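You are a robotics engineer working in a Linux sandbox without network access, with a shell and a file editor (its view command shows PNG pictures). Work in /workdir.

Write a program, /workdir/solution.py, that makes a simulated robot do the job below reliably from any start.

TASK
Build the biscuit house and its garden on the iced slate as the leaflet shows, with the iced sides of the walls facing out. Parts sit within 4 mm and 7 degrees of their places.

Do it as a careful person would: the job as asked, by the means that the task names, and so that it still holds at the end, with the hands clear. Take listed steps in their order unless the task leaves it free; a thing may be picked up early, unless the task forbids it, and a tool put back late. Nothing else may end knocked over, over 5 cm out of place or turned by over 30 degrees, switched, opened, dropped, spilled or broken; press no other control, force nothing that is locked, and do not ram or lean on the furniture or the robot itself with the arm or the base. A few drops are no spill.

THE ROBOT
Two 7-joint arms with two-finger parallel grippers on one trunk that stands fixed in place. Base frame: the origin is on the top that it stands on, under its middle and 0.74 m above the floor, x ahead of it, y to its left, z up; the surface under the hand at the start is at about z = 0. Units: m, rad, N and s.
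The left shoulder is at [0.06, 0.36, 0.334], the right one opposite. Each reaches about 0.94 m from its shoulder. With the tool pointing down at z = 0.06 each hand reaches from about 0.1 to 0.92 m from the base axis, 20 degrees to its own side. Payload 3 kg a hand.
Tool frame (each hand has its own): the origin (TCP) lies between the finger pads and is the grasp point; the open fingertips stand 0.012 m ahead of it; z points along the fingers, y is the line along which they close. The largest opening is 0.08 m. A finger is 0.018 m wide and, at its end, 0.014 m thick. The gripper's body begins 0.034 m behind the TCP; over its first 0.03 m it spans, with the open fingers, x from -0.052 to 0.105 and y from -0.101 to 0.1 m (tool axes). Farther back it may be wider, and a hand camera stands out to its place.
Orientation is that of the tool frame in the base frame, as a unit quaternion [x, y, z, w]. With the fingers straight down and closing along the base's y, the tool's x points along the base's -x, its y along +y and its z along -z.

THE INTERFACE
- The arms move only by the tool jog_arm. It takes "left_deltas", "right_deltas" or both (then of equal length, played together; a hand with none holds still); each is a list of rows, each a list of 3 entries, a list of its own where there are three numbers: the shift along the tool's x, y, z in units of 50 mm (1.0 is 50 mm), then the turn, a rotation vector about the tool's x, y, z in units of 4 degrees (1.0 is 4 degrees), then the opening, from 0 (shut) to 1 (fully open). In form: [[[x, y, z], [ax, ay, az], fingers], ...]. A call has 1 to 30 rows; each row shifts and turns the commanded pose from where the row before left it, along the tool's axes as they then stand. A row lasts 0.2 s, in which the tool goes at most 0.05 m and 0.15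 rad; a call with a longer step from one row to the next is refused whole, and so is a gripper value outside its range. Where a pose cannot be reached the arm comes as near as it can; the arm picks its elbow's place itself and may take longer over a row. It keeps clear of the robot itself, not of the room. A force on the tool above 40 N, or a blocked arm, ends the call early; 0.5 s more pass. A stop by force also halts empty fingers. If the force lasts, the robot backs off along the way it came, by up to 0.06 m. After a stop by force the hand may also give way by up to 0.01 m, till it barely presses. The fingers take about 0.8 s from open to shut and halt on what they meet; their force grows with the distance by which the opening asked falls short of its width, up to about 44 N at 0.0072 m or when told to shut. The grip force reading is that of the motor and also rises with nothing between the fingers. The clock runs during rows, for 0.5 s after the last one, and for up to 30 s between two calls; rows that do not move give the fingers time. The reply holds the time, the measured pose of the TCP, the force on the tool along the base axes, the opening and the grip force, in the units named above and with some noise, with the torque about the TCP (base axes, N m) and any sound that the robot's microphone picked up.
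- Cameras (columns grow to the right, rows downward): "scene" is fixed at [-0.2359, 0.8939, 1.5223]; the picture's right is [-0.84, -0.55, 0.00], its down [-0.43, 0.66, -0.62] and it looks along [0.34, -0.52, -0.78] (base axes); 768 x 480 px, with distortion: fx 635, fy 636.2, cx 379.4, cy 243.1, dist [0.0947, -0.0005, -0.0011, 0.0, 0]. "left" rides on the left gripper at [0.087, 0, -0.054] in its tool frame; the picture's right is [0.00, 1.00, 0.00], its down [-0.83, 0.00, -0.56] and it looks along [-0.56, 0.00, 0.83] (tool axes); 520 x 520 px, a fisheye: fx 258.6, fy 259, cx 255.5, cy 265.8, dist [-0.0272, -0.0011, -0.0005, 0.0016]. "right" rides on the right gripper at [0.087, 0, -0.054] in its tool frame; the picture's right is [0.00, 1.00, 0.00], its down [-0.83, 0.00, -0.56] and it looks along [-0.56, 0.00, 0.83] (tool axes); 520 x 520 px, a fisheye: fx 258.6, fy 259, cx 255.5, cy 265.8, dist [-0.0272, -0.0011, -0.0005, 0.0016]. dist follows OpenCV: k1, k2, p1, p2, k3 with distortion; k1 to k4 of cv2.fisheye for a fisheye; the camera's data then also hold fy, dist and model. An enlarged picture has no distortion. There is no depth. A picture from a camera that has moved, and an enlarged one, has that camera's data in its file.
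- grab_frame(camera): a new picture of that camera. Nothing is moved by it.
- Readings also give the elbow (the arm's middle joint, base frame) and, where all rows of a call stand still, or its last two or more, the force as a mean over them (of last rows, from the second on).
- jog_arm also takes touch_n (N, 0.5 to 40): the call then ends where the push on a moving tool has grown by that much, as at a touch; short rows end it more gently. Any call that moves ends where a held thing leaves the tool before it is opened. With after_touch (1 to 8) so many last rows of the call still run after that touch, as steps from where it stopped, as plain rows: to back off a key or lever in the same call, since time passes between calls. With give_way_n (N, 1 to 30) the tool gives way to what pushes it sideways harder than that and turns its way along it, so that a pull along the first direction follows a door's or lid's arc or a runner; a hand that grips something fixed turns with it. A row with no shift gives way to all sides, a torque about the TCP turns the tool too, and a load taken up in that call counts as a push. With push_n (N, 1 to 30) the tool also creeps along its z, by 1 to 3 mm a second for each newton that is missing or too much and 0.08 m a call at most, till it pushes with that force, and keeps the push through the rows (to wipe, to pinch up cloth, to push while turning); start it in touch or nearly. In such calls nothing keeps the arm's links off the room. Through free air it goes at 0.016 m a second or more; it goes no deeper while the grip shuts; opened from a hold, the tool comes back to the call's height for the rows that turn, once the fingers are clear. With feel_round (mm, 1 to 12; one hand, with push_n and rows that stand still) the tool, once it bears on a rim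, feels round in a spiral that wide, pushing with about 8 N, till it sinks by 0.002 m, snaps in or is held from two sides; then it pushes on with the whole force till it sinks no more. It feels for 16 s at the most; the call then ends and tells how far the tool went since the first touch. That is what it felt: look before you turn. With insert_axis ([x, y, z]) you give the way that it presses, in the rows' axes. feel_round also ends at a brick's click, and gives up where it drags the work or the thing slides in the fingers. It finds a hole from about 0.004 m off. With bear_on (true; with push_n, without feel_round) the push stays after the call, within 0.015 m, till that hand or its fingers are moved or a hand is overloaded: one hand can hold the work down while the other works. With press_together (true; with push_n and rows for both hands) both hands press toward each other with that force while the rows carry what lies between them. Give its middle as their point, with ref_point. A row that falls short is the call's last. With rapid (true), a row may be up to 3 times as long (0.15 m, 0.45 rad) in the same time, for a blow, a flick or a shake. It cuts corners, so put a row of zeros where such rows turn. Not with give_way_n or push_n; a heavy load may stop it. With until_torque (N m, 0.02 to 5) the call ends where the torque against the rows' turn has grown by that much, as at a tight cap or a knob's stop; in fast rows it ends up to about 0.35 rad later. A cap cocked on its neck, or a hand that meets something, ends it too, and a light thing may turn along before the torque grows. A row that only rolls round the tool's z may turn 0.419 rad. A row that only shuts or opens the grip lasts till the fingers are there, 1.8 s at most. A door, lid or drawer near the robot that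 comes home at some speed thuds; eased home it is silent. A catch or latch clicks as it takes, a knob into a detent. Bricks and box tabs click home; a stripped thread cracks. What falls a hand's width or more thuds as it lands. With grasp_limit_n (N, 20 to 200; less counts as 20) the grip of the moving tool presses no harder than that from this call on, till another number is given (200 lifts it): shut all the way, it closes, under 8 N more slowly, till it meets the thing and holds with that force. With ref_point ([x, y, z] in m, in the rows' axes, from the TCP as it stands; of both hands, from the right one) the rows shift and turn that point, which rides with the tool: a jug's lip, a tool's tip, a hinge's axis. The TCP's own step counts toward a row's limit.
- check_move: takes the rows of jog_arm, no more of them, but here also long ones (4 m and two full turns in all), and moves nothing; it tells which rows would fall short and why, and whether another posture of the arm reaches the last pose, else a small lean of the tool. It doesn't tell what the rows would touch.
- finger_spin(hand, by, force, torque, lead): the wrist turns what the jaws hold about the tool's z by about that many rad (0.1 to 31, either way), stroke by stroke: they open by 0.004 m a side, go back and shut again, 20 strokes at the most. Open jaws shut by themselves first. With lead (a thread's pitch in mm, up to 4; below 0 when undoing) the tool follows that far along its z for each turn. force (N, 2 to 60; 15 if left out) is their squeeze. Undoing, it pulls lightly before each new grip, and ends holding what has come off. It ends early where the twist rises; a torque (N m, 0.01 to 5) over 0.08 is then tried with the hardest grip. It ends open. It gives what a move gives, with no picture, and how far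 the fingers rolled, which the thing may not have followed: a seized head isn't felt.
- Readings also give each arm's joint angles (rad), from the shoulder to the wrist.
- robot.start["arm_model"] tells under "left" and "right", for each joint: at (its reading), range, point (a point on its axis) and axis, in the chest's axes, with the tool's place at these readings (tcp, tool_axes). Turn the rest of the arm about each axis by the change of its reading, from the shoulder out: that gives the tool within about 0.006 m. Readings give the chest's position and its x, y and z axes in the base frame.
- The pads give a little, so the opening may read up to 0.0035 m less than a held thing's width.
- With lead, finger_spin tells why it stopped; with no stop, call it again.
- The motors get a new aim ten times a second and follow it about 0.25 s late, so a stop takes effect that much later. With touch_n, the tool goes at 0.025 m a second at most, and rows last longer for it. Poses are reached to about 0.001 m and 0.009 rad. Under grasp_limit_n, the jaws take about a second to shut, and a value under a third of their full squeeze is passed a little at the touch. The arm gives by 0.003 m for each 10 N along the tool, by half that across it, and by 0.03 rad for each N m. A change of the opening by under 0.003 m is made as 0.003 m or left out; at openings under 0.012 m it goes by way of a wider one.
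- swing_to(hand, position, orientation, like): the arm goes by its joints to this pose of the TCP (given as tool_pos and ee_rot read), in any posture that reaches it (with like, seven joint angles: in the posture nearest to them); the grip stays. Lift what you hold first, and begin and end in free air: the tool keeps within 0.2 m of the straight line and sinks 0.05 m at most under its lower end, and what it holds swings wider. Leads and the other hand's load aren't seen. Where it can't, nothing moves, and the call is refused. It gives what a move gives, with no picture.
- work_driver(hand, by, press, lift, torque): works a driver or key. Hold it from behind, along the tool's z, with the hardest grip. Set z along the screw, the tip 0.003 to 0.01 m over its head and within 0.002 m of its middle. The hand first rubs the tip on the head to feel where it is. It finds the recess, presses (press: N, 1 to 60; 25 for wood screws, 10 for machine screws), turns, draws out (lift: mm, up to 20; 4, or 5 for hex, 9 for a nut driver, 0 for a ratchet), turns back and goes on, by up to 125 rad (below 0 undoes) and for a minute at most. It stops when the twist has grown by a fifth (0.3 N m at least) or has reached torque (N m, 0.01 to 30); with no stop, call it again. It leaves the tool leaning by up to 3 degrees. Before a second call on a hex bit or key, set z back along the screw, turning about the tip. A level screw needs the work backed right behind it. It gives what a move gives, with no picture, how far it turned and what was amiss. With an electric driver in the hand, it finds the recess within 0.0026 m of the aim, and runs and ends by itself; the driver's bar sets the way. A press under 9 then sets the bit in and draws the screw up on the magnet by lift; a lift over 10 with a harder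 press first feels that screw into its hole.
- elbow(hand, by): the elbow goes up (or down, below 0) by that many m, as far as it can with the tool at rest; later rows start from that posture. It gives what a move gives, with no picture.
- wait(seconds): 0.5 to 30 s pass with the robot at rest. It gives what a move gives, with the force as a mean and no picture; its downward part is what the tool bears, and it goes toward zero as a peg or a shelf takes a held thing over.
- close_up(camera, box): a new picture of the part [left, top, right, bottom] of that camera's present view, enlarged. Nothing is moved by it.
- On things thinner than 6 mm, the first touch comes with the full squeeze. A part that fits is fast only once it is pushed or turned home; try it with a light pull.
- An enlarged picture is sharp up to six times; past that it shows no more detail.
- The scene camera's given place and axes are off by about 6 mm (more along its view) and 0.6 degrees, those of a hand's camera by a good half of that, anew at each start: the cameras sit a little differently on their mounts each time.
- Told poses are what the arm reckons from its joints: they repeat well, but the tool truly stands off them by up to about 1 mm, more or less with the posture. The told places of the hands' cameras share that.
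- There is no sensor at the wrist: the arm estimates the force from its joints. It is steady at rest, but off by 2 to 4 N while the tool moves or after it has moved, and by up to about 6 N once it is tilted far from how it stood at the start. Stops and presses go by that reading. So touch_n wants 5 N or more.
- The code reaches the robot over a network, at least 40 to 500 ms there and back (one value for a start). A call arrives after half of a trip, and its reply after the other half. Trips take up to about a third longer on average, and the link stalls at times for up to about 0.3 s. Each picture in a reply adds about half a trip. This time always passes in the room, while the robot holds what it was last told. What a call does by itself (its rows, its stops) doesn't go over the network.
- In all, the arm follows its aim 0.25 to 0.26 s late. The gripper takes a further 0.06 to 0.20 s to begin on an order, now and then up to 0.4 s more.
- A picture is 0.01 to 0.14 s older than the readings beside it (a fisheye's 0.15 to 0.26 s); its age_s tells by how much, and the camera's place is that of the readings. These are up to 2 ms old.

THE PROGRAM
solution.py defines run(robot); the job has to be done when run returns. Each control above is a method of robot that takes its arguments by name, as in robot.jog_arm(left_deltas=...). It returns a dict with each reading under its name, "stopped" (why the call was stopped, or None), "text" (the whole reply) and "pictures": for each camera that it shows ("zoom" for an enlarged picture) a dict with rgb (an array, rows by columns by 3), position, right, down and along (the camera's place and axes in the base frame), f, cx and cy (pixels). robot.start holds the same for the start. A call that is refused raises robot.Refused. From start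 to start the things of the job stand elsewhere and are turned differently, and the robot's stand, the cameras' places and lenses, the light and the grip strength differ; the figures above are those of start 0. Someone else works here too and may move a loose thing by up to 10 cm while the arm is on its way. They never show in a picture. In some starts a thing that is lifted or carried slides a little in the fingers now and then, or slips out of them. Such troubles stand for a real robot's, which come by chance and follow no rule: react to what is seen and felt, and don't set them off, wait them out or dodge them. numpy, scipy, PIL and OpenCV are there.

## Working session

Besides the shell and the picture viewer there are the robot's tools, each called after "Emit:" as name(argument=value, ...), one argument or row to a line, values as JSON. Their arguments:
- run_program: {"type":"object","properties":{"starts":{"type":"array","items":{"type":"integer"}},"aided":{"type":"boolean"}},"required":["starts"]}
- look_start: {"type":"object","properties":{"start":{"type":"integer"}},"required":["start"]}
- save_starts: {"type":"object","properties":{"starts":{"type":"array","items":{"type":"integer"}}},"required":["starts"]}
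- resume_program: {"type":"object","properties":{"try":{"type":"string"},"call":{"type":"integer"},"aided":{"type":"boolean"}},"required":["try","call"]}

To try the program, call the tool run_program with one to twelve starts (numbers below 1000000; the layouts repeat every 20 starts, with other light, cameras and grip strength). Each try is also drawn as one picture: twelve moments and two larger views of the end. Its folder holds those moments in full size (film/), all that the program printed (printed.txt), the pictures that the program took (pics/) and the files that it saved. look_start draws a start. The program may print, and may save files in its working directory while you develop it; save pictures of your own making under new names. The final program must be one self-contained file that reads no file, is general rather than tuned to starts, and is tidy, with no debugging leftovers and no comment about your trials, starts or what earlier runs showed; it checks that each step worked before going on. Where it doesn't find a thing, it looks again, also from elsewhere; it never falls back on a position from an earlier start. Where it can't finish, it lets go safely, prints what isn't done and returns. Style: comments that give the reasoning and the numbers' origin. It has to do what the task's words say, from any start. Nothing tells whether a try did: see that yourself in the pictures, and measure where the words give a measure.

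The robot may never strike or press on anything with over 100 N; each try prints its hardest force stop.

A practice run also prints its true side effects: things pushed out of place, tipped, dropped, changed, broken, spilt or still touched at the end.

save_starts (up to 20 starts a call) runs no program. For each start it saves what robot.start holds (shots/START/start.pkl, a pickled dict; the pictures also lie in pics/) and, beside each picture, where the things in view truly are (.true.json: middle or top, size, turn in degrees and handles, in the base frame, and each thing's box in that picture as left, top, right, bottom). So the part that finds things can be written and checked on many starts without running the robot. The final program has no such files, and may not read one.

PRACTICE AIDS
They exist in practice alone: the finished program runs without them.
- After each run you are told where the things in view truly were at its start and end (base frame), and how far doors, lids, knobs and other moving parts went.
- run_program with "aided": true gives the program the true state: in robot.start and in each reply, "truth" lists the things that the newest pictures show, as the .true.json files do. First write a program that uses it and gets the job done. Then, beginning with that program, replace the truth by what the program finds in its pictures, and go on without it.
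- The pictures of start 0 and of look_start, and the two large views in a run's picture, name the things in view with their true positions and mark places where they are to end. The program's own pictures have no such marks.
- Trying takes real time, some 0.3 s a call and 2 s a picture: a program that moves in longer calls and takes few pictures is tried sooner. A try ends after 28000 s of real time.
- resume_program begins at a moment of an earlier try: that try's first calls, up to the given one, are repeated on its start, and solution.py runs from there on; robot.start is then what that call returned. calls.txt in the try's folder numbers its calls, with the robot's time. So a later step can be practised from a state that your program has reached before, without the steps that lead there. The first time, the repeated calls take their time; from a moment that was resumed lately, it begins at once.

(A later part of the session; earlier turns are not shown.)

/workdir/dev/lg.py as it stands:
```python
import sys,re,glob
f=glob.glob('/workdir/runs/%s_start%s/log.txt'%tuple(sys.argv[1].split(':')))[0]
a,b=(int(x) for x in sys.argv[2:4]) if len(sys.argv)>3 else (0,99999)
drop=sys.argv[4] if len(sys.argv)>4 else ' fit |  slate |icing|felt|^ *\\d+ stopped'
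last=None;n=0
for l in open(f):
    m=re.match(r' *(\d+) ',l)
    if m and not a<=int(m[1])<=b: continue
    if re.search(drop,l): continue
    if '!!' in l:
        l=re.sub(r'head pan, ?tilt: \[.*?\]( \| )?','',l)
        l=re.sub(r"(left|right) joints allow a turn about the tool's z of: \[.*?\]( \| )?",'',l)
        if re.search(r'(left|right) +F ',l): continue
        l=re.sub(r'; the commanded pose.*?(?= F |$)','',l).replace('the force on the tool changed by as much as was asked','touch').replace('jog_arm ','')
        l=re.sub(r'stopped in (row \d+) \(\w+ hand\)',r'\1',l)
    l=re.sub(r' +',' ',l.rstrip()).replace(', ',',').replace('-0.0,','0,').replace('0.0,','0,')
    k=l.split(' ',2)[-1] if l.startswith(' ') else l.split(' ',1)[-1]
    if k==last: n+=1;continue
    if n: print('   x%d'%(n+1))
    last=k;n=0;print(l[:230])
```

```bash
cd /workdir && cat src/k_building.py
```

```text
# ---------------------------------------------------------------- building

TOLERANCE = 0.0032, radians(5.5)    # the task's 4 mm and 7 degrees, less what measuring may be off by
SEATED = 0.003, radians(4)          # a part is let go only this near the end of its way
MENDABLE = 0.008, radians(31)       # a part this near its place is set right without lifting it out
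# After a jam the aim is varied by about half the play of a groove, along the slate's axes.
RETRIES = [(0, 0), (0, 0), (0.0007, 0.0007), (-0.0007, -0.0007)]
AWKWARD = 4.5       # the cost of a plan with several clearances near their least
SPARE_MOVES = 24    # for staging, mending and mishaps; more than a good run ever needs


class Builder:
    def __init__(self, robot):
        by_hand = {}
        for hand in HANDS:
            by_hand[hand] = Arm(hand, robot, by_hand)
        self.arms = list(by_hand.values())
        self.scene = Scene(self.arms)
        self.pilot = Pilot(self.scene)
        self.lookout = Lookout(self.arms, self.pilot)
        self.steps = leaflet()
        self.places = [place for step in self.steps for place in step]
        self.mishaps = Trouble, robot.Refused
        self.taken_from = None      # for the part in a hand: the arm's postures, its pose and the grasp then
        self.pinched_at = []        # where the fingers have closed since they last let go of something
        self.must_review = self.must_survey = False

    def holder(self):
        return next((arm for arm in self.arms if arm.load), None)

    def prepare(self):
        views = [view for arm in self.arms for view in self.lookout.calibrate(arm)]
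        self.lookout.survey(self.places, views)
        self.scene.remember(views)

    def open_places(self):
        """Those of the first step that is not yet done."""
        return next(filter(None, ([place for place in step if not place.is_done] for step in self.steps)), [])

    def build(self):
        """Fills the places in their order. What is built is measured again after a step of several
        parts, after the stars and before any mending; after a mishap the other parts are looked for anew, too."""
        impasses = 0
        for _ in range(len(self.places) + SPARE_MOVES):
            try:
                views = self.review() if self.must_review else []
                empty = [place for place in self.places if not place.part]
                if self.must_survey and empty and not self.holder():
                    self.lookout.survey(empty, views + self.lookout.all_bench_views(-25 * impasses))
                    self.must_survey = False
                if not (places := self.open_places()):
                    return
                place = min(places, key=lambda place: place.is_deferred)
                self.fill(place)
                impasses = 0
                is_milestone = places == [place] and places not in self.steps or place.kind is STARS[-1]
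                if place.part and (is_milestone or not place.is_done):
                    self.must_review = True
            except self.mishaps as mishap:
                note("TROUBLE", mishap)
                impasses += isinstance(mishap, Impasse)
                if impasses == 3:
                    raise
                print("Looking again: %s." % mishap)
                self.must_review = self.must_survey = True

    def errors(self, part, place):
        return deviation(part.kind, part.pose, self.scene.slate @ place.pose)

    def plan(self, part, way, failures=(), options=None):
        holder = self.holder()
        return plan_move(self.scene, [holder] if holder else self.arms, part, self.scene.slate @ way, failures, options,
                         held=holder and (holder.grasp, holder.gap))

    def best_plan(self, parts, place):
        """The plan for one of these parts to reach the place, by one hand or else by two, and that part.
        Without a plan, it gives the part that has fallen, if any."""
        plans = [(plan, part) for part in parts if (plan := self.plan(part, place.way, place.failures))]
        if plans:
            return min(plans, key=lambda choice: choice[0].cost)
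        part = min(parts, key=lambda part: part.pose[2, 2])
        if self.holder() or part.is_upright or part.kind not in PANELS:
            return None, part
        return plan_handover(self.scene, self.arms, part, self.scene.slate @ place.way, place.failures), part

    def fill(self, place):
        """Makes one move towards filling this place."""
        holder = self.holder()
        parts = [holder.load] if holder else [part for part in self.scene.parts if not part.place]
        parts = [part for part in parts if part.kind is place.kind]
        if holder and (place.part or not parts or len(place.failures) % 2 == 0):
            return self.put_back()      # a second failure calls for a new grasp
        if place.part:
            return self.mend(place.part, place)
        if not parts:
            raise Impasse("no %s was found" % place.kind.name)
        for part in parts:
            if not holder and is_within(self.errors(part, place), MENDABLE):
                return self.judge(part, place)
        plan, part = self.best_plan(parts, place)
        if holder:
            return self.deliver(plan, place) if plan else self.put_back()
        if not (plan or place.is_deferred) and any(other.kind is not place.kind for other in self.open_places()):
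            place.is_deferred = True        # taking the step's other parts away may make room
            return
        if (not plan or plan.cost > AWKWARD + 2 * bool(plan.sequel)) and self.ease(part, place, plan):
            return
        if not plan:
            raise Impasse("no grasp suits the %s" % place.kind.name)
        note("PLAN", part.kind.name, plan.arm.hand, round(plan.cost, 2), show(plan.grasp))
        if self.grip(plan, part):
            self.deliver(self.hand_over(plan, place) if plan.sequel else plan, place)

    def deliver(self, plan, place):
        place.failures.append((plan.arm, plan.grasp))       # it counts as one until it has worked
        self.carry(plan)
        self.put(plan, place, place.way)
        place.failures.pop()

    def hand_over(self, offer, place):
        """Passes the fallen biscuit that one hand has just gripped to the other hand; gives that one's plan."""
        giver, taker, part = offer.arm, offer.arm.other, offer.arm.load
        note("OFFER", part.kind.name, giver.hand, round(offer.cost, 2), show(offer.grasp), show(offer.sequel.grasp))
        place.failures.append((giver, offer.grasp))
        self.carry(offer)
        if part.kind is WALL:
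            self.lookout.gauge_aloft(giver)
            if part.pose[2, 1] > 0 and self.lookout.is_upside_down(giver):
                (postures, pose, grasp), flip = self.taken_from, turned(WALL, np.eye(4), pi * Y)
                giver.grasp, self.taken_from = flip @ giver.grasp, (postures, pose @ flip, flip @ grasp)
        offer = plan_handover(self.scene, self.arms, part, self.scene.slate @ place.way, ())
        taker.set_fingers(TAKING_GAP)
        if not (offer and self.pilot.visit(giver, offer.putting) and self.pilot.go(taker, offer.sequel.taking[0])):
            raise Trouble("the hands can't meet")
        plan, away = offer.sequel, shift(z=-STAND_OFF)
        note("TAKE", round(offer.cost, 2), show(offer.grasp), show(plan.grasp))
        for distance in (0.03, 0.0):
            taker.rest()
            tool = self.lookout.offered(giver)[0] @ plan.grasp
            taker.move(tool @ shift(z=-0.025), tool @ shift(z=-distance), pace=SLOW, guard=GUARD)
        if apart(taker.pose, tool)[0] < 0.004:
            taker.pinch([0])
        note(" took", taker.gap, show(inv(tool) @ taker.pose))
        if not 0.002 < taker.gap < plan.width + 0.004:
            taker.set_fingers(TAKING_GAP)
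            taker.move(taker.pose @ away, pace=SLOW)
            raise Trouble("the other hand did not get hold of the %s" % part.kind.name)
        giver.load, taker.load, taker.hold = None, part, (taker.gap, taker.squeeze)
        taker.grasp, self.taken_from = plan.grasp, (plan.putting, self.scene.slate @ place.pose, plan.grasp)
        giver.set_fingers(offer.opening)
        for arm in (giver, taker):
            arm.move(arm.pose @ shift(z=-0.02), pace=SLOW)
            arm.move(arm.pose @ shift(z=0.02) @ away)
        place.failures.pop()
        return plan

    def mend(self, part, place):
        """Takes a part that sits a little off, lifts it by 2 mm and sets it right."""
        way = [raised(place.pose, 0.002)] * 2 + [place.pose]
        plan = self.plan(part, way)
        note("MEND", part.kind.name, np.round(self.errors(part, place), 4), plan and (plan.arm.hand, round(plan.cost, 2), show(plan.grasp)))
        if not plan and self.clear_round(part):
            return
        place.mendings += 1 if plan else 2
        if not plan:
            self.judge(part, place)
        elif self.grip(plan, part):
            self.put(plan, place, way)

    def ease(self, part, place, awkward_plan):
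        """Prepares a part that no grasp brings to its place, or only an awkward one: it is set down
        elsewhere, a neighbour is taken out of the way, or it is shoved into the open. Tells whether
        one of these was tried."""
        scene, seat = self.scene, (self.scene.slate @ place.pose)[:3, 3]

        def is_easier():
            plan = self.best_plan([part], place)[0]
            return plan and (not awkward_plan or plan.cost < awkward_plan.cost - 1)

        if part.kind is STICK and abs(part.pose[2, 2]) < 0.1:       # either end may be its top
            scene.lay(part, turned(STICK, part.pose, pi * X))
            if is_easier():
                return True
        if part.kind is ROLL and self.draw_out(part, is_easier) or not awkward_plan and self.stage(part, is_easier):
            return True
        for neighbour in self.loose_parts_round(part):
            if min(norm(neighbour.middle - spot) for spot in (part.middle, seat)) < 0.15 + part.kind.radius:
                scene.parts.remove(neighbour)
                is_in_the_way = is_easier()
                scene.parts.append(neighbour)
                if is_in_the_way and self.stage(neighbour, is_easier):
                    return True
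        place.shoves += 1
        is_low = part.kind in STARS or part.pose[2, 2] < 0.9
        if is_low and place.shoves <= (3 if awkward_plan else 7) and self.shove(part):
            return True
        # It may take more than one neighbour to make room. The last resort is a shove that may topple
        # the part, or that promises nothing better than a change.
        return not awkward_plan and (self.clear_round(part) or place.shoves <= 7 and self.shove(part, -0.05))

    def loose_parts_round(self, part):
        return sorted((other for other in self.scene.parts if other.kind.is_loose and not other.place and other is not part),
                      key=lambda other: norm(other.middle - part.middle))

    def clear_round(self, part):
        """Takes a loose thing out of a hand's reach of this part, or shoves it off if it lies right there.
        Tells whether there was a way to try that."""
        for other in self.loose_parts_round(part):
            distance = norm(other.middle - part.middle)
            if distance < 0.19 and self.stage(other, lambda: norm(other.middle - part.middle) > 0.2) \
                    or distance < part.kind.radius + other.kind.radius and self.shove(other):
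                return True
        return False

    def stage(self, part, is_helpful):
        """Moves a part to a free spot, upright or lying, if there is one where that helps."""
        scene, kind, start, flat = self.scene, part.kind, part.pose, lying_flat(part)
        points = apply(flat, kind.mesh.points)
        lying = shift(*-points.mean(0)[:2], -points[:, 2].min()) @ flat
        stances = [np.eye(4)] * (kind.is_loose or kind in (ROOF, ROLL))
        stances += [turn(a * Z) @ lying for a in around(8) if (kind.is_round or kind in PANELS) and start[2, 2] < 0.9]
        solids = scene.solids(without=part) + scene.columns
        options = sorted(((grasp, width, cost) for grasp, width, cost in any_grasps(part)
                          if np.isfinite(crowding([start @ grasp], width + 0.006, solids))), key=lambda option: option[2])
        for spot, stance in itertools.product(scene.free_spots(part)[:6] if options else [], stances):
            stop = shift(*spot) @ stance
            way = [inv(scene.slate) @ raised(stop, height) for height in (0.015, 0.006, 0.001)]
            plan = self.plan(part, way, options=options[:80] if kind in PANELS else None)
            scene.lay(part, stop)
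            helps, part.pose = plan and plan.cost < AWKWARD + 2 * (kind in PANELS) and is_helpful(), start
            if helps:
                note("STAGE", kind.name, plan.arm.hand, round(plan.cost, 2), np.round(spot, 3), show(plan.grasp))
                if self.grip(plan, part):
                    self.lift(plan.arm)
                    self.set_down(plan.putting, plan.arm.kinematics.forward(plan.putting[-1])[0][0])
                return True
        return False

    def draw_out(self, part, is_helpful):
        """Draws the roll along its rests by an end, if that helps: a light pinch there would not carry it.
        Once past the farther rest, it tips down to the board by about 6 degrees."""
        scene, start = self.scene, part.pose
        is_on_rests = part.is_upright and start[2, 3] - scene.floor(part.middle) > ROLL.rest / 2
        for length in (0.055, -0.055, 0.032, -0.032):
            stop = shift(*length * level(yaw_of(start))) @ start
            way = [raised(pose, 0.001) for pose in (start, blend(start, stop, 0.5), stop)]
            plan = plan_move(scene, self.arms, part, way, options=grasps(part, roll_grips(math.copysign(0.055, length))))
            tipped = turn(is_on_rests * np.sign(length * (abs(length) - ROLL_RESTS)) * radians(6) * Y)
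            scene.lay(part, stop @ tipped)
            helps, part.pose = plan and is_helpful(), start
            if helps:
                note("DRAW", plan.arm.hand, round(plan.cost, 2), length, show(plan.grasp))
                if self.grip(plan, part):
                    arm = plan.arm
                    arm.move(*(pose @ inv(start) @ arm.pose for pose in way), pace=SLOW, guard=2 * GUARD)
                    scene.lay(part, raised(arm.pose @ inv(arm.grasp), -0.002) @ tipped)
                    scene.parts.append(part)
                    self.let_go(arm, plan.opening)
                return True
        return False

    def shove(self, part, least_gain=0.005):
        """Moves a part into the open with a fingertip; tells whether there was a way to try that."""
        plan, step = plan_shove(self.scene, self.arms, part, least_gain)
        if not plan:
            return False
        note("SHOVE", part.kind.name, plan.arm.hand, round(plan.cost, 2), step.round(3), show(part.pose @ plan.grasp), plan.opening)
        arm, planned, middle = plan.arm, part.pose @ plan.grasp, part.middle
        is_on_top = not plan.width
        self.approach(plan, part, raised(planned, APPROACH))
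        tool = shift(*part.middle - middle) @ planned
        self.descend(arm, raised(tool, 0.008 * is_on_top), part)
        if is_on_top:
            arm.move(raised(tool, -0.004), pace=CREEP, guard=GUARD)
            note(" touch", show(inv(shift(*tool[:3, 3])) @ shift(*arm.pose[:3, 3])))
            tool = raised(arm.pose, -0.0012)        # about 5 N, by the arm's give
        arm.move(tool, shift(*step) @ tool, pace=SLOW, guard=GUARD * (3 if is_on_top else 1))
        part.pose = shift(*arm.pose[:2, 3] - tool[:2, 3]) @ part.pose
        arm.move(shift(*0.01 * Z - 0.003 * unit(step)) @ arm.pose, pace=SLOW)
        arm.move(raised(arm.pose, APPROACH))
        self.must_review = self.must_survey = True
        return True

    def approach(self, plan, part, tool, pinches=()):
        """Brings the hand to this pose over the part, and measures the part from there."""
        is_there = self.pilot.visit(plan.arm, plan.taking)
        if is_there and pinches:
            plan.arm.set_exactly(pinches[-1] + round(plan.opening - pinches[-1], 3))
        else:
            plan.arm.opening = plan.opening
        if not (is_there and (plan.arm.move(tool) or plan.arm.move(tool, pace=SLOW, guard=GUARD))):
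            self.scene.dead_ends.append((plan.arm, tool))
            raise Trouble("the way to the %s is blocked" % part.kind.name)
        if not self.lookout.confirm(plan.arm, part):
            self.scene.dead_ends.append((plan.arm, tool))
            if not part.place:
                self.scene.parts.remove(part)
            raise Trouble("the %s is no longer where it was seen" % part.kind.name)

    def descend(self, arm, tool, part):
        """The last of the way to a part. The force reading may jump by itself, but not twice at one spot."""
        if not any(arm.move(tool, pace=SLOW, guard=GUARD) or apart(arm.pose, tool)[0] < 0.002 for _ in range(2)):
            self.scene.dead_ends.append((arm, tool))
            arm.move(backed_off(arm.pose, APPROACH))
            raise Trouble("the hand met something on its way to the %s" % part.kind.name)

    def grip(self, plan, part):
        """Closes the fingers on the part. Gives False if it lies so differently that the plan is void."""
        arm, planned, name = plan.arm, part.pose, part.kind.name
        # Each pinch that has left the part lying here makes the next one deeper.
        deeper = 0.0003 * sum(norm(spot - part.middle) < 0.005 for spot in self.pinched_at)
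        pinches = [plan.width - short - deeper for short in part.kind.pinches]
        self.approach(plan, part, backed_off(part.pose @ plan.grasp, APPROACH), pinches)
        tool = part.pose @ plan.grasp
        if part.kind in (STICK, SNOWMAN) and part.is_upright:       # its own turn doesn't matter
            tool = shift(*part.pose[:3, 3] - planned[:3, 3]) @ planned @ plan.grasp
        solids = self.scene.solids(without=part).grown(-0.001)      # measuring again shifts it by about that
        if not is_within(apart(tool, planned @ plan.grasp), (0.006, radians(8))) \
                or np.isinf(crowding([tool], arm.opening, solids, part.solids)):
            return False
        arm.move(backed_off(tool, 0.025))
        arm.settle(backed_off(tool, 0.025), 0.0007)
        self.descend(arm, tool, part)
        arm.pinch(pinches or [0])
        note(" grip", round(arm.gap, 4), plan.width, show(inv(tool) @ arm.pose))
        if not 0.8 * plan.width - 0.003 < arm.gap < plan.width + 0.004:
            self.let_go(arm, plan.opening)
            raise Trouble("the fingers did not get hold of the %s" % name)
        arm.load, arm.grasp, arm.hold = part, inv(part.pose) @ arm.pose, (arm.gap, arm.squeeze)
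        self.taken_from = plan.taking, part.pose, arm.grasp
        self.pinched_at.append(part.middle)
        self.scene.parts.remove(part)
        if part.place:
            part.place.part, part.place = None, None
        return True

    def lift(self, arm):
        """Draws the part slowly out of its rack, and takes it up to the top of the hand's way down."""
        top = arm.kinematics.forward(self.taken_from[0][0])[0][0]
        if arm.pose[2, 3] < top[2, 3] - 0.025:
            arm.move(raised(arm.pose, 0.02), pace=SLOW)
            arm.move(raised(arm.pose, top[2, 3] - arm.pose[2, 3]))

    def carry(self, plan):
        self.lift(plan.arm)
        if not self.pilot.visit(plan.arm, plan.putting):
            raise Trouble("the way to the slate is blocked")

    def let_go(self, arm, opening):
        arm.load, self.pinched_at = None, []
        arm.set_fingers(max(opening, 0.016))
        arm.move(backed_off(arm.pose, 0.025), pace=SLOW)
        arm.move(backed_off(arm.pose, APPROACH - 0.025))

    def put_back(self):
        """Returns the part in the hand to where it was taken. The hand finds its old pose more exactly
        than a picture tells the grasp, so that only counts where the part has clearly slid."""
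        postures, pose, grasp = self.taken_from
        if not is_within(apart(grasp, self.holder().grasp), (0.004, radians(4))):
            grasp = self.holder().grasp
        self.set_down(postures, raised(pose @ grasp, 0.001))

    def set_down(self, postures, tool):
        """Sets the part in the hand down on the bench, or into its rack, at this pose of the tool."""
        arm = self.holder()
        part = arm.load
        note("SET DOWN", part.kind.name)
        if not self.pilot.visit(arm, postures):
            raise Trouble("the way to the bench is blocked")
        arm.move(raised(tool, min(0.09, arm.pose[2, 3] - tool[2, 3])))
        if arm.move(raised(tool, 0.025), pace=SLOW, guard=GUARD):
            arm.settle(raised(tool, 0.025))
        if not arm.move(tool, pace=CREEP, guard=GUARD) and not part.kind.is_loose and is_upright(tool @ inv(arm.grasp)):
            arm.feel_in()
        self.scene.lay(part, arm.pose @ inv(arm.grasp))
        self.scene.parts.append(part)
        self.let_go(arm, arm.gap + 2 * RELEASE_ROOM + 0.002)

    def put(self, plan, place, way):
        """Lowers the part in the hand along this way, lets it go at its end and looks at it there."""
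        arm, part, scene = plan.arm, plan.arm.load, self.scene
        kind = part.kind
        planned = arm.kinematics.forward(plan.putting[-1])[0][0]

        def tool_at(pose):
            return min((scene.slate @ pose @ turn(angle * Z) @ arm.grasp for angle in kind.turns),
                       key=lambda tool: apart(tool, planned)[1])

        def is_at(pose, limits):
            return is_within(apart(arm.pose, tool_at(pose)), limits)

        def bring(*poses, pace=SLOW):
            """A part that sits far otherwise than planned would take the hand among the other things."""
            if not is_within(apart(tool_at(end), planned), (0.025, radians(20))) \
                    or np.isinf(crowding([backed_off(tool_at(end), 0.002)], arm.gap + 0.002, scene.solids())):
                raise Trouble("the %s has shifted in the fingers" % kind.name)
            return arm.move(*map(tool_at, poses), pace=pace, guard=None if pace == FAST else GUARD)

        *upper, hover, mouth, end = way
        self.lookout.post_watcher(arm, Part(kind, scene.slate @ place.pose), np.r_[[arm.joints], plan.putting])
        self.lookout.gauge(arm, is_known=False)
        if kind in STARS and way is place.way:
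            end = raised(place.pose, star_drop(kind, arm.grasp))
        if arm.pose[2, 3] > tool_at(way[0])[2, 3] + 0.02 and not bring(raised(way[0], 0.015), pace=FAST):
            raise Trouble("the way down to the slate is blocked")
        for pose in upper:
            bring(pose)
        for offset in RETRIES:
            for _ in range(3):
                bring(hover)
                views = self.lookout.gauge(arm)
                if is_at(hover, (0.002, radians(2))):
                    break
            aim = shift(*offset) @ self.stick_offset(place, views)
            bring(aim @ mouth)
            arm.settle(tool_at(aim @ mouth))
            bring(aim @ blend(mouth, end, min(1, 0.010 / apart(mouth, end)[0])), end, pace=CREEP)
            if place.is_slot and arm.pose[2, 3] > tool_at(end)[2, 3] + 0.003:
                arm.feel_in()
            self.lookout.gauge(arm)
            note(" seated", kind.name, show(inv(tool_at(end) @ inv(arm.grasp)) @ part.pose))
            if is_within(deviation(kind, part.pose, scene.slate @ end), SEATED):
                break
            arm.move(raised(arm.pose, mouth[2, 3] - (inv(scene.slate) @ part.pose)[2, 3]), pace=SLOW)
        else:
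            raise Trouble("the %s does not go into its place" % kind.name)
        if not place.is_slot and not is_at(end, (0.001, radians(1.5))):
            arm.move(tool_at(end), pace=CREEP, guard=GUARD)
        part.pose = scene.slate @ place.pose @ inv(end) @ inv(scene.slate) @ arm.pose @ inv(arm.grasp)
        scene.parts.append(part)
        self.let_go(arm, arm.gap + 2 * RELEASE_ROOM + 0.002)
        if not self.lookout.inspect(arm, part, place):
            raise Trouble("the %s did not stay in its place" % kind.name)
        self.judge(part, place)

    def stick_offset(self, place, views):
        """For a part of the tree: how far the stick's top leans off the socket, in the slate's frame."""
        if not (self.scene.trunk() and place.is_in_tree):
            return np.eye(4)
        self.lookout.measure_trunk(views, self.holder().load.solids)
        top = apply(inv(self.scene.slate) @ self.scene.trunk().pose, (STICK_TOP - SEAT) * Z)
        return shift(*top[:2] - SOCKET)

    def judge(self, part, place):
        """Counts a place as done if its part sits well, or if it sits near and mending has been tried enough."""
        errors = self.errors(part, place)
        place.part, part.place = (part, place) if is_within(errors, MENDABLE) else (None, None)
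        place.is_done = is_within(errors, MENDABLE if place.mendings > 1 else TOLERANCE)
        note(" JUDGE", part.kind.name, show(inv(self.scene.slate @ place.pose) @ part.pose), np.round(errors, 4), place.is_done)

    def review(self):
        """Measures all that is built from several sides, and opens the places again where it is amiss.
        Walls under a roof can't be seen, but they can't have been moved either; nor can a star have left
        the stick. Gives the views."""
        if self.holder():
            self.pilot.go(self.holder(), PARKING[0])
        views = self.lookout.slate_views()
        built = [place for place in self.places if place.part]
        kinds = [place.kind for place in built]
        for place in built:
            if place.kind is WALL and ROOF in kinds:
                continue
            if place.kind is STICK and STARS[0] in kinds:
                self.lookout.measure_trunk(views, Solids())
            elif self.lookout.remeasure(place.part, place, views):
                self.judge(place.part, place)
            elif place.kind not in STARS:
                self.scene.parts.remove(place.part)
                place.part, place.is_done, self.must_survey = None, False, True
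        self.must_review = False
        return views

    def finish(self):
        """Lets go of what is still held, takes the hands away and tells what is amiss."""
        try:
            if self.holder():
                self.put_back()
            for arm in self.arms:
                self.pilot.go(arm, PARKING[0])
        except self.mishaps as mishap:
            print("While clearing away: %s." % mishap)
        for place in self.places:
            if not place.part:
                print("Not done: the %s is not in its place." % place.kind.name)
            elif not is_within(errors := self.errors(place.part, place), TOLERANCE):
                print("In doubt: the %s seems %.1f mm and %.0f degrees off."
                      % (place.kind.name, 1000 * errors[0], math.degrees(errors[1])))


def run(robot):
    builder = Builder(robot)
    try:
        builder.prepare()
        builder.build()
    except builder.mishaps as mishap:
        print("Stopped: %s." % mishap)
    builder.finish()
```

```bash
cd /workdir && python dev/lg.py 049:158 325 420 | cut -c1-200; cat dev/lib.py; ls runs/049_start158 runs/049_start158/k | head -100
```

```text
 334 loose 0.79 0.89 [-0.3 -0.6 -1.5 -0.1 0.1 0.1]
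 334 remeasure round window gable 0.79 [-0.3 -0.5 -1.0 -0.0 -0.2 0.0]
 334 JUDGE round window gable [-0.3 -0.5 -1.0 -0.0 -0.2 0.0] [0.0012 0.0041] True
 334 remeasure door gable 0.85 [0.3 -0.1 -1.0 0.3 -0.2 -0.0]
 334 JUDGE door gable [0.3 -0.1 -1.0 0.3 -0.2 -0.0] [0.0011 0.0062] True
 334 remeasure roof 0.83 [-0.2 -0.1 0.3 -0.1 0.3 0.0]
 334 JUDGE roof [0.2 0.1 0.3 0.5 0.2 -180.0] [0.0003 0.0057] True
 334 loose 0.72 0.74 [-0.7 -0.2 -0.4 0.2 0.1 -0.3]
 334 remeasure roof 0.72 [-0.6 -0.9 -0.1 0.1 0.4 -0.1]
 334 JUDGE roof [-0.6 -0.9 -0.1 0.1 0.4 -0.1] [0.001 0.0078] True
 334 == FILL wafer roll clock 511.0 real 689
 334 DRAW left 1.97 0.055 [57.7 -0.0 18.1 0.0 -130.0 0.0]
 349 exact 3 [0.2 0.2 0.1 0.1]
 351 confirm wafer roll 0.72 0.98 [0.8 -0.3 -0.1 0.0 0.1 0.2]
 354 pinch 0.0155 0.0157 0.1
 356 pinch 0.0145 0.0147 0.3
 358 pinch 0.0135 0.0139 0.6
 358 grip 0.0139 0.014 [-0.2 0.1 -0.0 -0.0 0.0 -0.2]
 362 == FILL wafer roll clock 567.9 real 742
 362 PLAN wafer roll left 2.04 [1.9 -0.0 18.5 0.0 -140.0 -0.0]
 369 exact 0 [-0.1 -0.1 -0.1 -0.1]
 371 confirm wafer roll 0.31 0.59 [-4.5 -0.5 -0.4 0.5 -4.0 1.2]
 371 == FILL wafer roll clock 583.1 real 759
 371 PLAN wafer roll left 2.22 [14.2 -0.0 18.5 0.0 -140.0 -0.0]
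 381 exact 1 [-0.1 -0.1 -0.1 -0.1]
 383 confirm wafer roll 0.33 0.62 [-3.8 0.4 -0.1 0.0 -0.2 -0.0]
 386 pinch 0.0155 0.0154 0.0
 388 pinch 0.0145 0.0144 0.0
 390 pinch 0.0135 0.0137 1.7
 390 grip 0.0137 0.014 [-0.5 -0.1 0.9 -0.0 0.0 0.1]
 396 watcher True [-168.4 -59.3 134.7 0.0 0.0 0.0]
 399 held [(357,1.0),(91,0.74),(92,0.95)] [-0.3,-0.5,-0.7,-0.1,0.1,0.1,1.5,0.4,2.0,-0.2,-0.2,0.4,0,0.0]
 403 held [(341,0.92),(92,0.75),(94,0.82)] [-0.7,-0.7,-0.6,-0.1,0,0.2,-0.5,0.1,0,0,-0.4,0,0,-0.0]
 403 held [(341,0.92),(95,0.76),(94,0.82)] [-0.7,-0.7,-0.6,-0.1,0,0.2,-1.0,0.3,0,0,0,-0.3,0,-0.0]
 409 held [(318,0.92),(92,0.75),(95,0.85)] [-0.6,-0.8,-0.4,-0.1,0,0.2,-0.1,0,0,0,0.3,-0.1,0,-0.0]
 409 held [(318,0.92),(95,0.73),(97,0.82)] [-0.7,-0.8,-0.4,-0.1,0,0.2,0.1,0.1,0.3,0,0.5,-0.3,0,0.0]
 409 seated wafer roll [-0.0 0.6 0.5 -0.2 0.5 -0.1]
 414 loose 0.64 0.64 [-0.3 0.2 -1.7 -0.2 1.3 -0.1]
 414 remeasure wafer roll 0.64 [-0.3 0.2 -1.3 0.0 0.7 -0.1]
 414 JUDGE wafer roll [-0.3 0.2 -1.3 0.0 0.7 -0.1] [0.0013 0.0125] True
 414 == FILL chocolate stick clock 644.2 real 827
 414 PLAN chocolate stick right 0.11 [-0.0 0.0 61.5 127.3 127.3 -0.0]
 419 confirm chocolate stick 0.79 1.0 [0.1 0.3 -0.1 -0.3 -0.0 -0.0]
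import glob,pickle,json,os,sys,time,types
import numpy as np
np.set_printoptions(precision=4,suppress=True,linewidth=170)
for _f in sorted(glob.glob('/workdir/src/*.py')): exec(compile(open(_f).read(),_f,'exec'),globals())
def start_of(n): return pickle.load(open(f'/workdir/shots/{n%20}/start.pkl','rb'))
def truth(n):
    al={}
    for f in glob.glob(f'/workdir/shots/{n%20}/pics/*.true.json'):
        for x in json.load(open(f))['things']: al[(x['name'],tuple(x['centre']))]=x
    return list(al.values())
def thaw(d,eye):
    v=View.__new__(View);v.__dict__.update(d);l=Lens.__new__(Lens);l.__dict__.update(d['lens']);v.lens=l
    b=Solids();b.__dict__.update(d['robot_bodies']);v.robot_bodies=b;v.eye=eye;return v
def load_survey(d):
    eyes={};out=[]
    for h,t,v in pickle.load(open(d+'/views.pkl','rb')):
        if h not in eyes:
            e=Eye.__new__(Eye);e.mount=inv(v['tool'])@v['told'];e.correction=np.eye(4);e.white=np.ones(3,np.float32);eyes[h]=e
        w=thaw(v,eyes[h]);w.lens.centre=w.lens.centre+(0 if w.lens.bend is None else np.array(FISHEYE_OFFSET));w.tag=t;w.hand=h;out.append(w)
    return out,eyes
SURVEYS=sorted(glob.glob('/workdir/runs/009_start*')+glob.glob('/workdir/runs/010_start*'))
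def num(d): return int(d.split('start')[-1].split('_')[0].split('/')[0])
def save(ims,cols=None,f='/workdir/pics/m.png'):
    ims=[np.uint8(np.clip(i,0,255)) for i in ims];ims=[np.dstack([i]*3) if i.ndim==2 else i for i in ims]
    cols=cols or len(ims);h=max(i.shape[0] for i in ims);w=max(i.shape[1] for i in ims)
    m=np.zeros((h*((len(ims)+cols-1)//cols),w*cols,3),np.uint8)
    for k,i in enumerate(ims):m[k//cols*h:k//cols*h+i.shape[0],k%cols*w:k%cols*w+i.shape[1]]=i
    cv2.imwrite(f,m[...,::-1])
def six(T): return np.r_[T[:3,3]*1000,np.degrees(rotvec_of(T))].round(2)
KINDS={'door gable':DOOR_GABLE,'round window gable':WINDOW_GABLE,'biscuit wall':WALL,'biscuit roof':ROOF,'wafer roll':ROLL,'chocolate stick':STICK,'large star biscuit':STARS[0],'medium star biscuit':STARS[1],'small star biscuit':STARS[2],'tiny star biscuit':STARS[3],'meringue tip':TIP,'sugar snowman':SNOWMAN,'biscuit fence':FENCE}
def true_parts(n):
    out=[]
    for x in truth(n):
        if x['name'] in KINDS:
            k=KINDS[x['name']];y=radians(x['yaw']+(90 if k is ROLL else 0));z=x['centre'][2]-x['size'][2]/2
            out.append((k,planar(*x['centre'][:2],z,y),x))
    return out
def calibrated(d):
    f=d+'/cal.pkl';vs,eyes=load_survey(d)
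    if not os.path.exists(f):
        r={}
        for h in HANDS:
            mine=[v for v in vs if v.hand==h]
            s=calibrate(eyes[h],[v for v in mine if v.tag in('mid','calz','b0','b1','b3')],spot_slate(mine[0]));r[h]=(eyes[h].correction,s)
        pickle.dump(r,open(f,'wb'))
    r=pickle.load(open(f,'rb'))
    for h in HANDS:
        eyes[h].correction=r[h][0];g=np.array([(x,y,ICING_TOP) for x in np.arange(.03,.06,.004) for y in np.arange(-.03,.08,.004)])
        eyes[h].white=white_of([v for v in vs if v.hand==h and v.tag=='calz'],r[h][1])
    return vs,eyes,r['left'][1]
def mask(v,k,T):
    m=np.zeros(v.rgb.shape[:2],np.uint8)
    for f in k.mesh.faces: cv2.fillPoly(m,[np.int32(v.project(apply(T,f))*8)],1,shift=3)
    return m

PAL={'biscuit':(200,80,0),'wafer':(255,255,0),'chocolate':(120,0,200),'green':(0,220,0),'meringue':(0,255,255),'sugar':(255,255,255),'red':(255,0,0),'board':(110,110,110),'table':(60,60,60)}
def classes(v): return sum(v.likeness(k)[...,None]*np.float32(c) for k,c in PAL.items())

def overlay(v,k,T,size=260,solids=Solids(),rad=None):
    c=v.project(apply(T,k.middle));r=(rad or k.radius*1.25)/v.pixel_size(apply(T,k.middle));sc=size/(2*r)
    M=np.float32([[sc,0,size/2-sc*c[0]],[0,sc,size/2-sc*c[1]]]);im=cv2.warpAffine(v.rgb,M,(size,size),flags=cv2.INTER_CUBIC)
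    m=match_part(k,T,v,.001,solids);P=outline(k,T,v)[0]
    for p in v.project(apply(T,P)): cv2.circle(im,tuple(np.int32((M@np.r_[p,1])*8).tolist()),6,(0,0,255),-1,shift=3)
    for p,e in zip((m.pixels+m.peaks[:,None]*m.normals)[m.found],m.misses(T)): cv2.circle(im,tuple(np.int32((M@np.r_[p,1])*8).tolist()),6,(0,255,0) if abs(e)<2.5 else (255,0,0),-1,shift=3)
    return im[::-1,::-1].copy()

class FakeRobot:
    def __init__(s,n): s.start=start_of(n)
def true_scene(n):
    T={x['name']:x for x in truth(n)};sc=Scene([])
    sc.left_edge=.57;g=T["door gable"];s=T['chocolate stick'];sl=T['iced slate']
    G=planar(*g['centre'][:2],0,radians(g['yaw']+90));S=planar(*s['centre'][:2],0,radians(s['yaw']+90))
    sc.boards=[G@shift(-.036,-.052),S@shift(-.1,.095)];sc.slate=planar(*sl['centre'][:2],0,radians(sl['yaw']))
    sc.room=furniture(max(b[0,3] for b in sc.boards)+.14,-.58 if g['centre'][1]<.33 else -.53 if n==15 else -.48)+box(1.2,1.2,(-.1,0))
    for k,P,x in true_parts(n):
        if k is ROOF:P[2,3]=.018
        if k is TIP and x['tilt']>45:P=shift(*x['centre'])@turn(-1.02*Z)@ALONG_X@shift(*-k.middle)
        sc.parts.append(Part(k,P));sc.racks+=k.rack.at(P)
    have=[p.kind for p in sc.parts]
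    for k,P in((TIP,S@shift(-.09,0,.01)),(SNOWMAN,G@shift(-.135,-.13,.01)),(STARS[3],S@shift(-.18,0,.01))):
        if k not in have and sc.part_solids().distance(P[:3,3]+.005*Z)>.02:sc.parts.append(Part(k,P))
    return sc

ALLK={k.name:k for k in KINDS.values()}
def kept(run,call,tag=''):
    f=sorted(glob.glob('/workdir/runs/%s*/k/%04d_%s*.pkl'%(run,call,tag)))[0]
    tag,name,pose,vs,sol=pickle.load(open(f,'rb'));out=[]
    for d in vs:
        e=Eye.__new__(Eye);e.__dict__.update(d['eye']);v=thaw(d,e);v.rgb=cv2.imdecode(d['rgb'],1);out.append(v)
    S=Solids();S.__dict__.update(sol);return ALLK[name],pose,out,S
def dots(im,M,px,col,r=6):
    for p in px:
        if abs(p).max()<3000: cv2.circle(im,tuple(np.int32((M@np.r_[p,1])*8).tolist()),r,col,-1,shift=3)
def rect(half,z,mid=(0,0),n=40):
    t=np.linspace(-1,1,n);o=np.ones(n);return np.c_[np.r_[np.c_[t,o],np.c_[t,-o],np.c_[o,t],np.c_[-o,t]]*half+mid,np.full(4*n,z)]
def crop(v,c,rad,size):
    p=v.project(c);r=rad/v.pixel_size(c);sc=size/(2*r);M=np.float32([[sc,0,size/2-sc*p[0]],[0,sc,size/2-sc*p[1]]])
    return cv2.warpAffine(v.rgb,M,(size,size),flags=cv2.INTER_CUBIC),M
def ov(run,call,tag='',size=520,rad=None):
    k,T,vs,S=kept(run,call,tag);return [overlay(v,k,T,size,S,rad) for v in vs]
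def ovs(run,call,slate=None,tag='',size=520,rad=None):
    k,T,vs,S=kept(run,call,tag);out=[]
    for v in vs:
        im=overlay(v,k,T,size,S,rad)[::-1,::-1].copy()
        if slate is not None:
            _,M=crop(v,apply(T,k.middle),rad or k.radius*1.25,size)
            m=match_slate(v,slate,.0007,S.only(S.poses[:,2,3]>.03)+k.solids.at(T));P=apply(slate,slate_edges(apply(inv(slate),v.position))[0])
            dots(im,M,v.project(P),(255,0,255));e=np.abs(m.misses(slate))<2;mp=(m.pixels+m.peaks[:,None]*m.normals)[m.found];dots(im,M,mp[e],(0,255,255));dots(im,M,mp[~e],(255,128,0))
        out.append(im[::-1,::-1])
    return out
def state(run,call=None):
    fs=sorted(glob.glob('/workdir/runs/%s*/k/*_state.pkl'%run));f=fs[-1] if call is None else [x for x in fs if int(x.split('/')[-1][:4])<=call][-1]
    return pickle.load(open(f,'rb'))
class KinRobot:
    class Refused(Exception): pass
    def __init__(s,n): s.start=start_of(n);s.swings=[]
def builder(run,call,n=None):
    d=state(run,call);b=Builder(KinRobot(num(run) if n is None else n));s=b.scene;P=[p for st in b.steps for p in st];K={p.kind.name:p.kind for p in P}
    for a,e,q in zip(b.arms,d['eyes'],d['joints']):a.eye.correction,a.eye.white=e;a.joints=q;a.pose=a.kinematics.forward(q)[0][0]
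    s.left_edge=.57;s.slate,s.boards,s.area=d['slate'],d['boards'],d['area'];s.racks=Solids();s.racks.__dict__.update(d['racks']);s.room=Solids();s.room.__dict__.update(d['room'])
    for p,x in zip(P,d['done']):p.part=x or None
    for nm,T,i in d['parts']:
        p=Part(K[nm],T);s.parts.append(p)
        if i is not None:p.place=P[i];P[i].part=p;P[i].is_done=True
    return b,P
def swing_stats(a,q0,q1):
    Q=np.linspace(q0,q1,25);t,sp=a.kinematics.forward(Q);o=a.other.bodies()
    skin=COARSE_BODY_SKIN@np.swapaxes(t[:,:3,:3],1,2)+t[:,None,:3,3]
    def c(S): return min(S.distance(skin).min(),(S.distance(sp[:,MOVING_LINKS])-RADII[MOVING_LINKS]).min())
    p=t[:,:3,3];return np.array([c(o),c(MAST),a.kinematics.self_clearance(t,sp).min(),norm(p-np.linspace(p[0],p[-1],25),axis=1).max(),min(p[0,2],p[-1,2])-p[:,2].min(),a.kinematics.slack(q1),np.abs(q1-q0).max()])
import re
def at_call(run,call):
    """Builder with the scene of the last fill and the joints at this call."""
    b,P=builder(run,call);A={a.hand:a for a in b.arms}
    for l in open('/workdir/runs/%s/trace.txt'%run):
        w=l.split()
        if int(w[0])>call:break
        a=A[w[4]];a.joints=np.array(re.findall(r'\[([^\]]*)\]',l)[1].split(),float);a.pose=a.kinematics.forward(a.joints)[0][0]
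    return b,P
def parts_of(arm,q,S):
    t,sp=arm.kinematics.forward(q);skin=COARSE_BODY_SKIN@np.swapaxes(t[:,:3,:3],1,2)+t[:,None,:3,3]
    return np.round([S.distance(skin).min(),(S.distance(sp[:,MOVING_LINKS])-RADII[MOVING_LINKS]).min()],3)
runs/049_start158:
calls.txt
film
film.png
k
log.txt
pics
printed.txt
solution.py
trace.txt

runs/049_start158/k:
0061_state.pkl
0061_survey_wall.pkl
0064_confirm_roundwindowgable.pkl
0076_gauge_roundwindowgable.pkl
0080_gauge_roundwindowgable.pkl
0088_gauge_roundwindowgable.pkl
0093_remeasure-42_roundwindowgable.pkl
0093_state.pkl
0097_confirm_doorgable.pkl
0109_gauge_doorgable.pkl
0113_gauge_doorgable.pkl
0118_gauge_doorgable.pkl
0123_remeasure-42_doorgable.pkl
0139_remeasure-42_doorgable.pkl
0139_remeasure-42_roundwindowgable.pkl
0139_state.pkl
0142_confirm_wall.pkl
0154_gauge_wall.pkl
0159_gauge_wall.pkl
0166_gauge_wall.pkl
0171_remeasure4_wall.pkl
0171_state.pkl
0176_confirm_wall.pkl
0190_gauge_wall.pkl
0195_gauge_wall.pkl
0202_gauge_wall.pkl
0207_remeasure-88_wall.pkl
0226_remeasure-42_doorgable.pkl
0226_remeasure-42_roundwindowgable.pkl
0226_remeasure-88_wall.pkl
0226_remeasure4_wall.pkl
0226_state.pkl
0242_confirm_roof.pkl
0252_gauge_roof.pkl
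0256_gauge_roof.pkl
0259_gauge_roof.pkl
0266_gauge_roof.pkl
0272_remeasure-10_roof.pkl
0272_state.pkl
0288_confirm_roof.pkl
0300_gauge_roof.pkl
0304_gauge_roof.pkl
0311_gauge_roof.pkl
0316_remeasure-73_roof.pkl
0334_remeasure-10_roof.pkl
0334_remeasure-42_doorgable.pkl
0334_remeasure-42_roundwindowgable.pkl
0334_remeasure-73_roof.pkl
0334_state.pkl
0351_confirm_waferroll.pkl
0362_state.pkl
0371_confirm_waferroll.pkl
0371_state.pkl
0383_confirm_waferroll.pkl
0399_gauge_waferroll.pkl
0403_gauge_waferroll.pkl
0409_gauge_waferroll.pkl
0414_remeasure-42_waferroll.pkl
0414_state.pkl
0419_confirm_chocolatestick.pkl
0433_gauge_chocolatestick.pkl
0437_gauge_chocolatestick.pkl
0444_gauge_chocolatestick.pkl
0449_remeasure90_chocolatestick.pkl
0449_state.pkl
0456_confirm_largestar.pkl
0473_gauge_largestar.pkl
0477_gauge_largestar.pkl
0477_stick_chocolatestick.pkl
0485_gauge_largestar.pkl
0490_remeasure90_largestar.pkl
0490_state.pkl
0490_stick_chocolatestick.pkl
0499_confirm_mediumstar.pkl
0519_remeasure-10_roof.pkl
0519_remeasure-42_doorgable.pkl
0519_remeasure-42_roundwindowgable.pkl
0519_remeasure-42_waferroll.pkl
0519_remeasure-73_roof.pkl
0519_remeasure90_largestar.pkl
0519_stick_chocolatestick.pkl
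0552_state.pkl
0552_survey_wall.pkl
0555_confirm_mediumstar.pkl
0574_remeasure-10_roof.pkl
0574_remeasure-42_doorgable.pkl
0574_remeasure-42_roundwindowgable.pkl
0574_remeasure-42_waferroll.pkl
```

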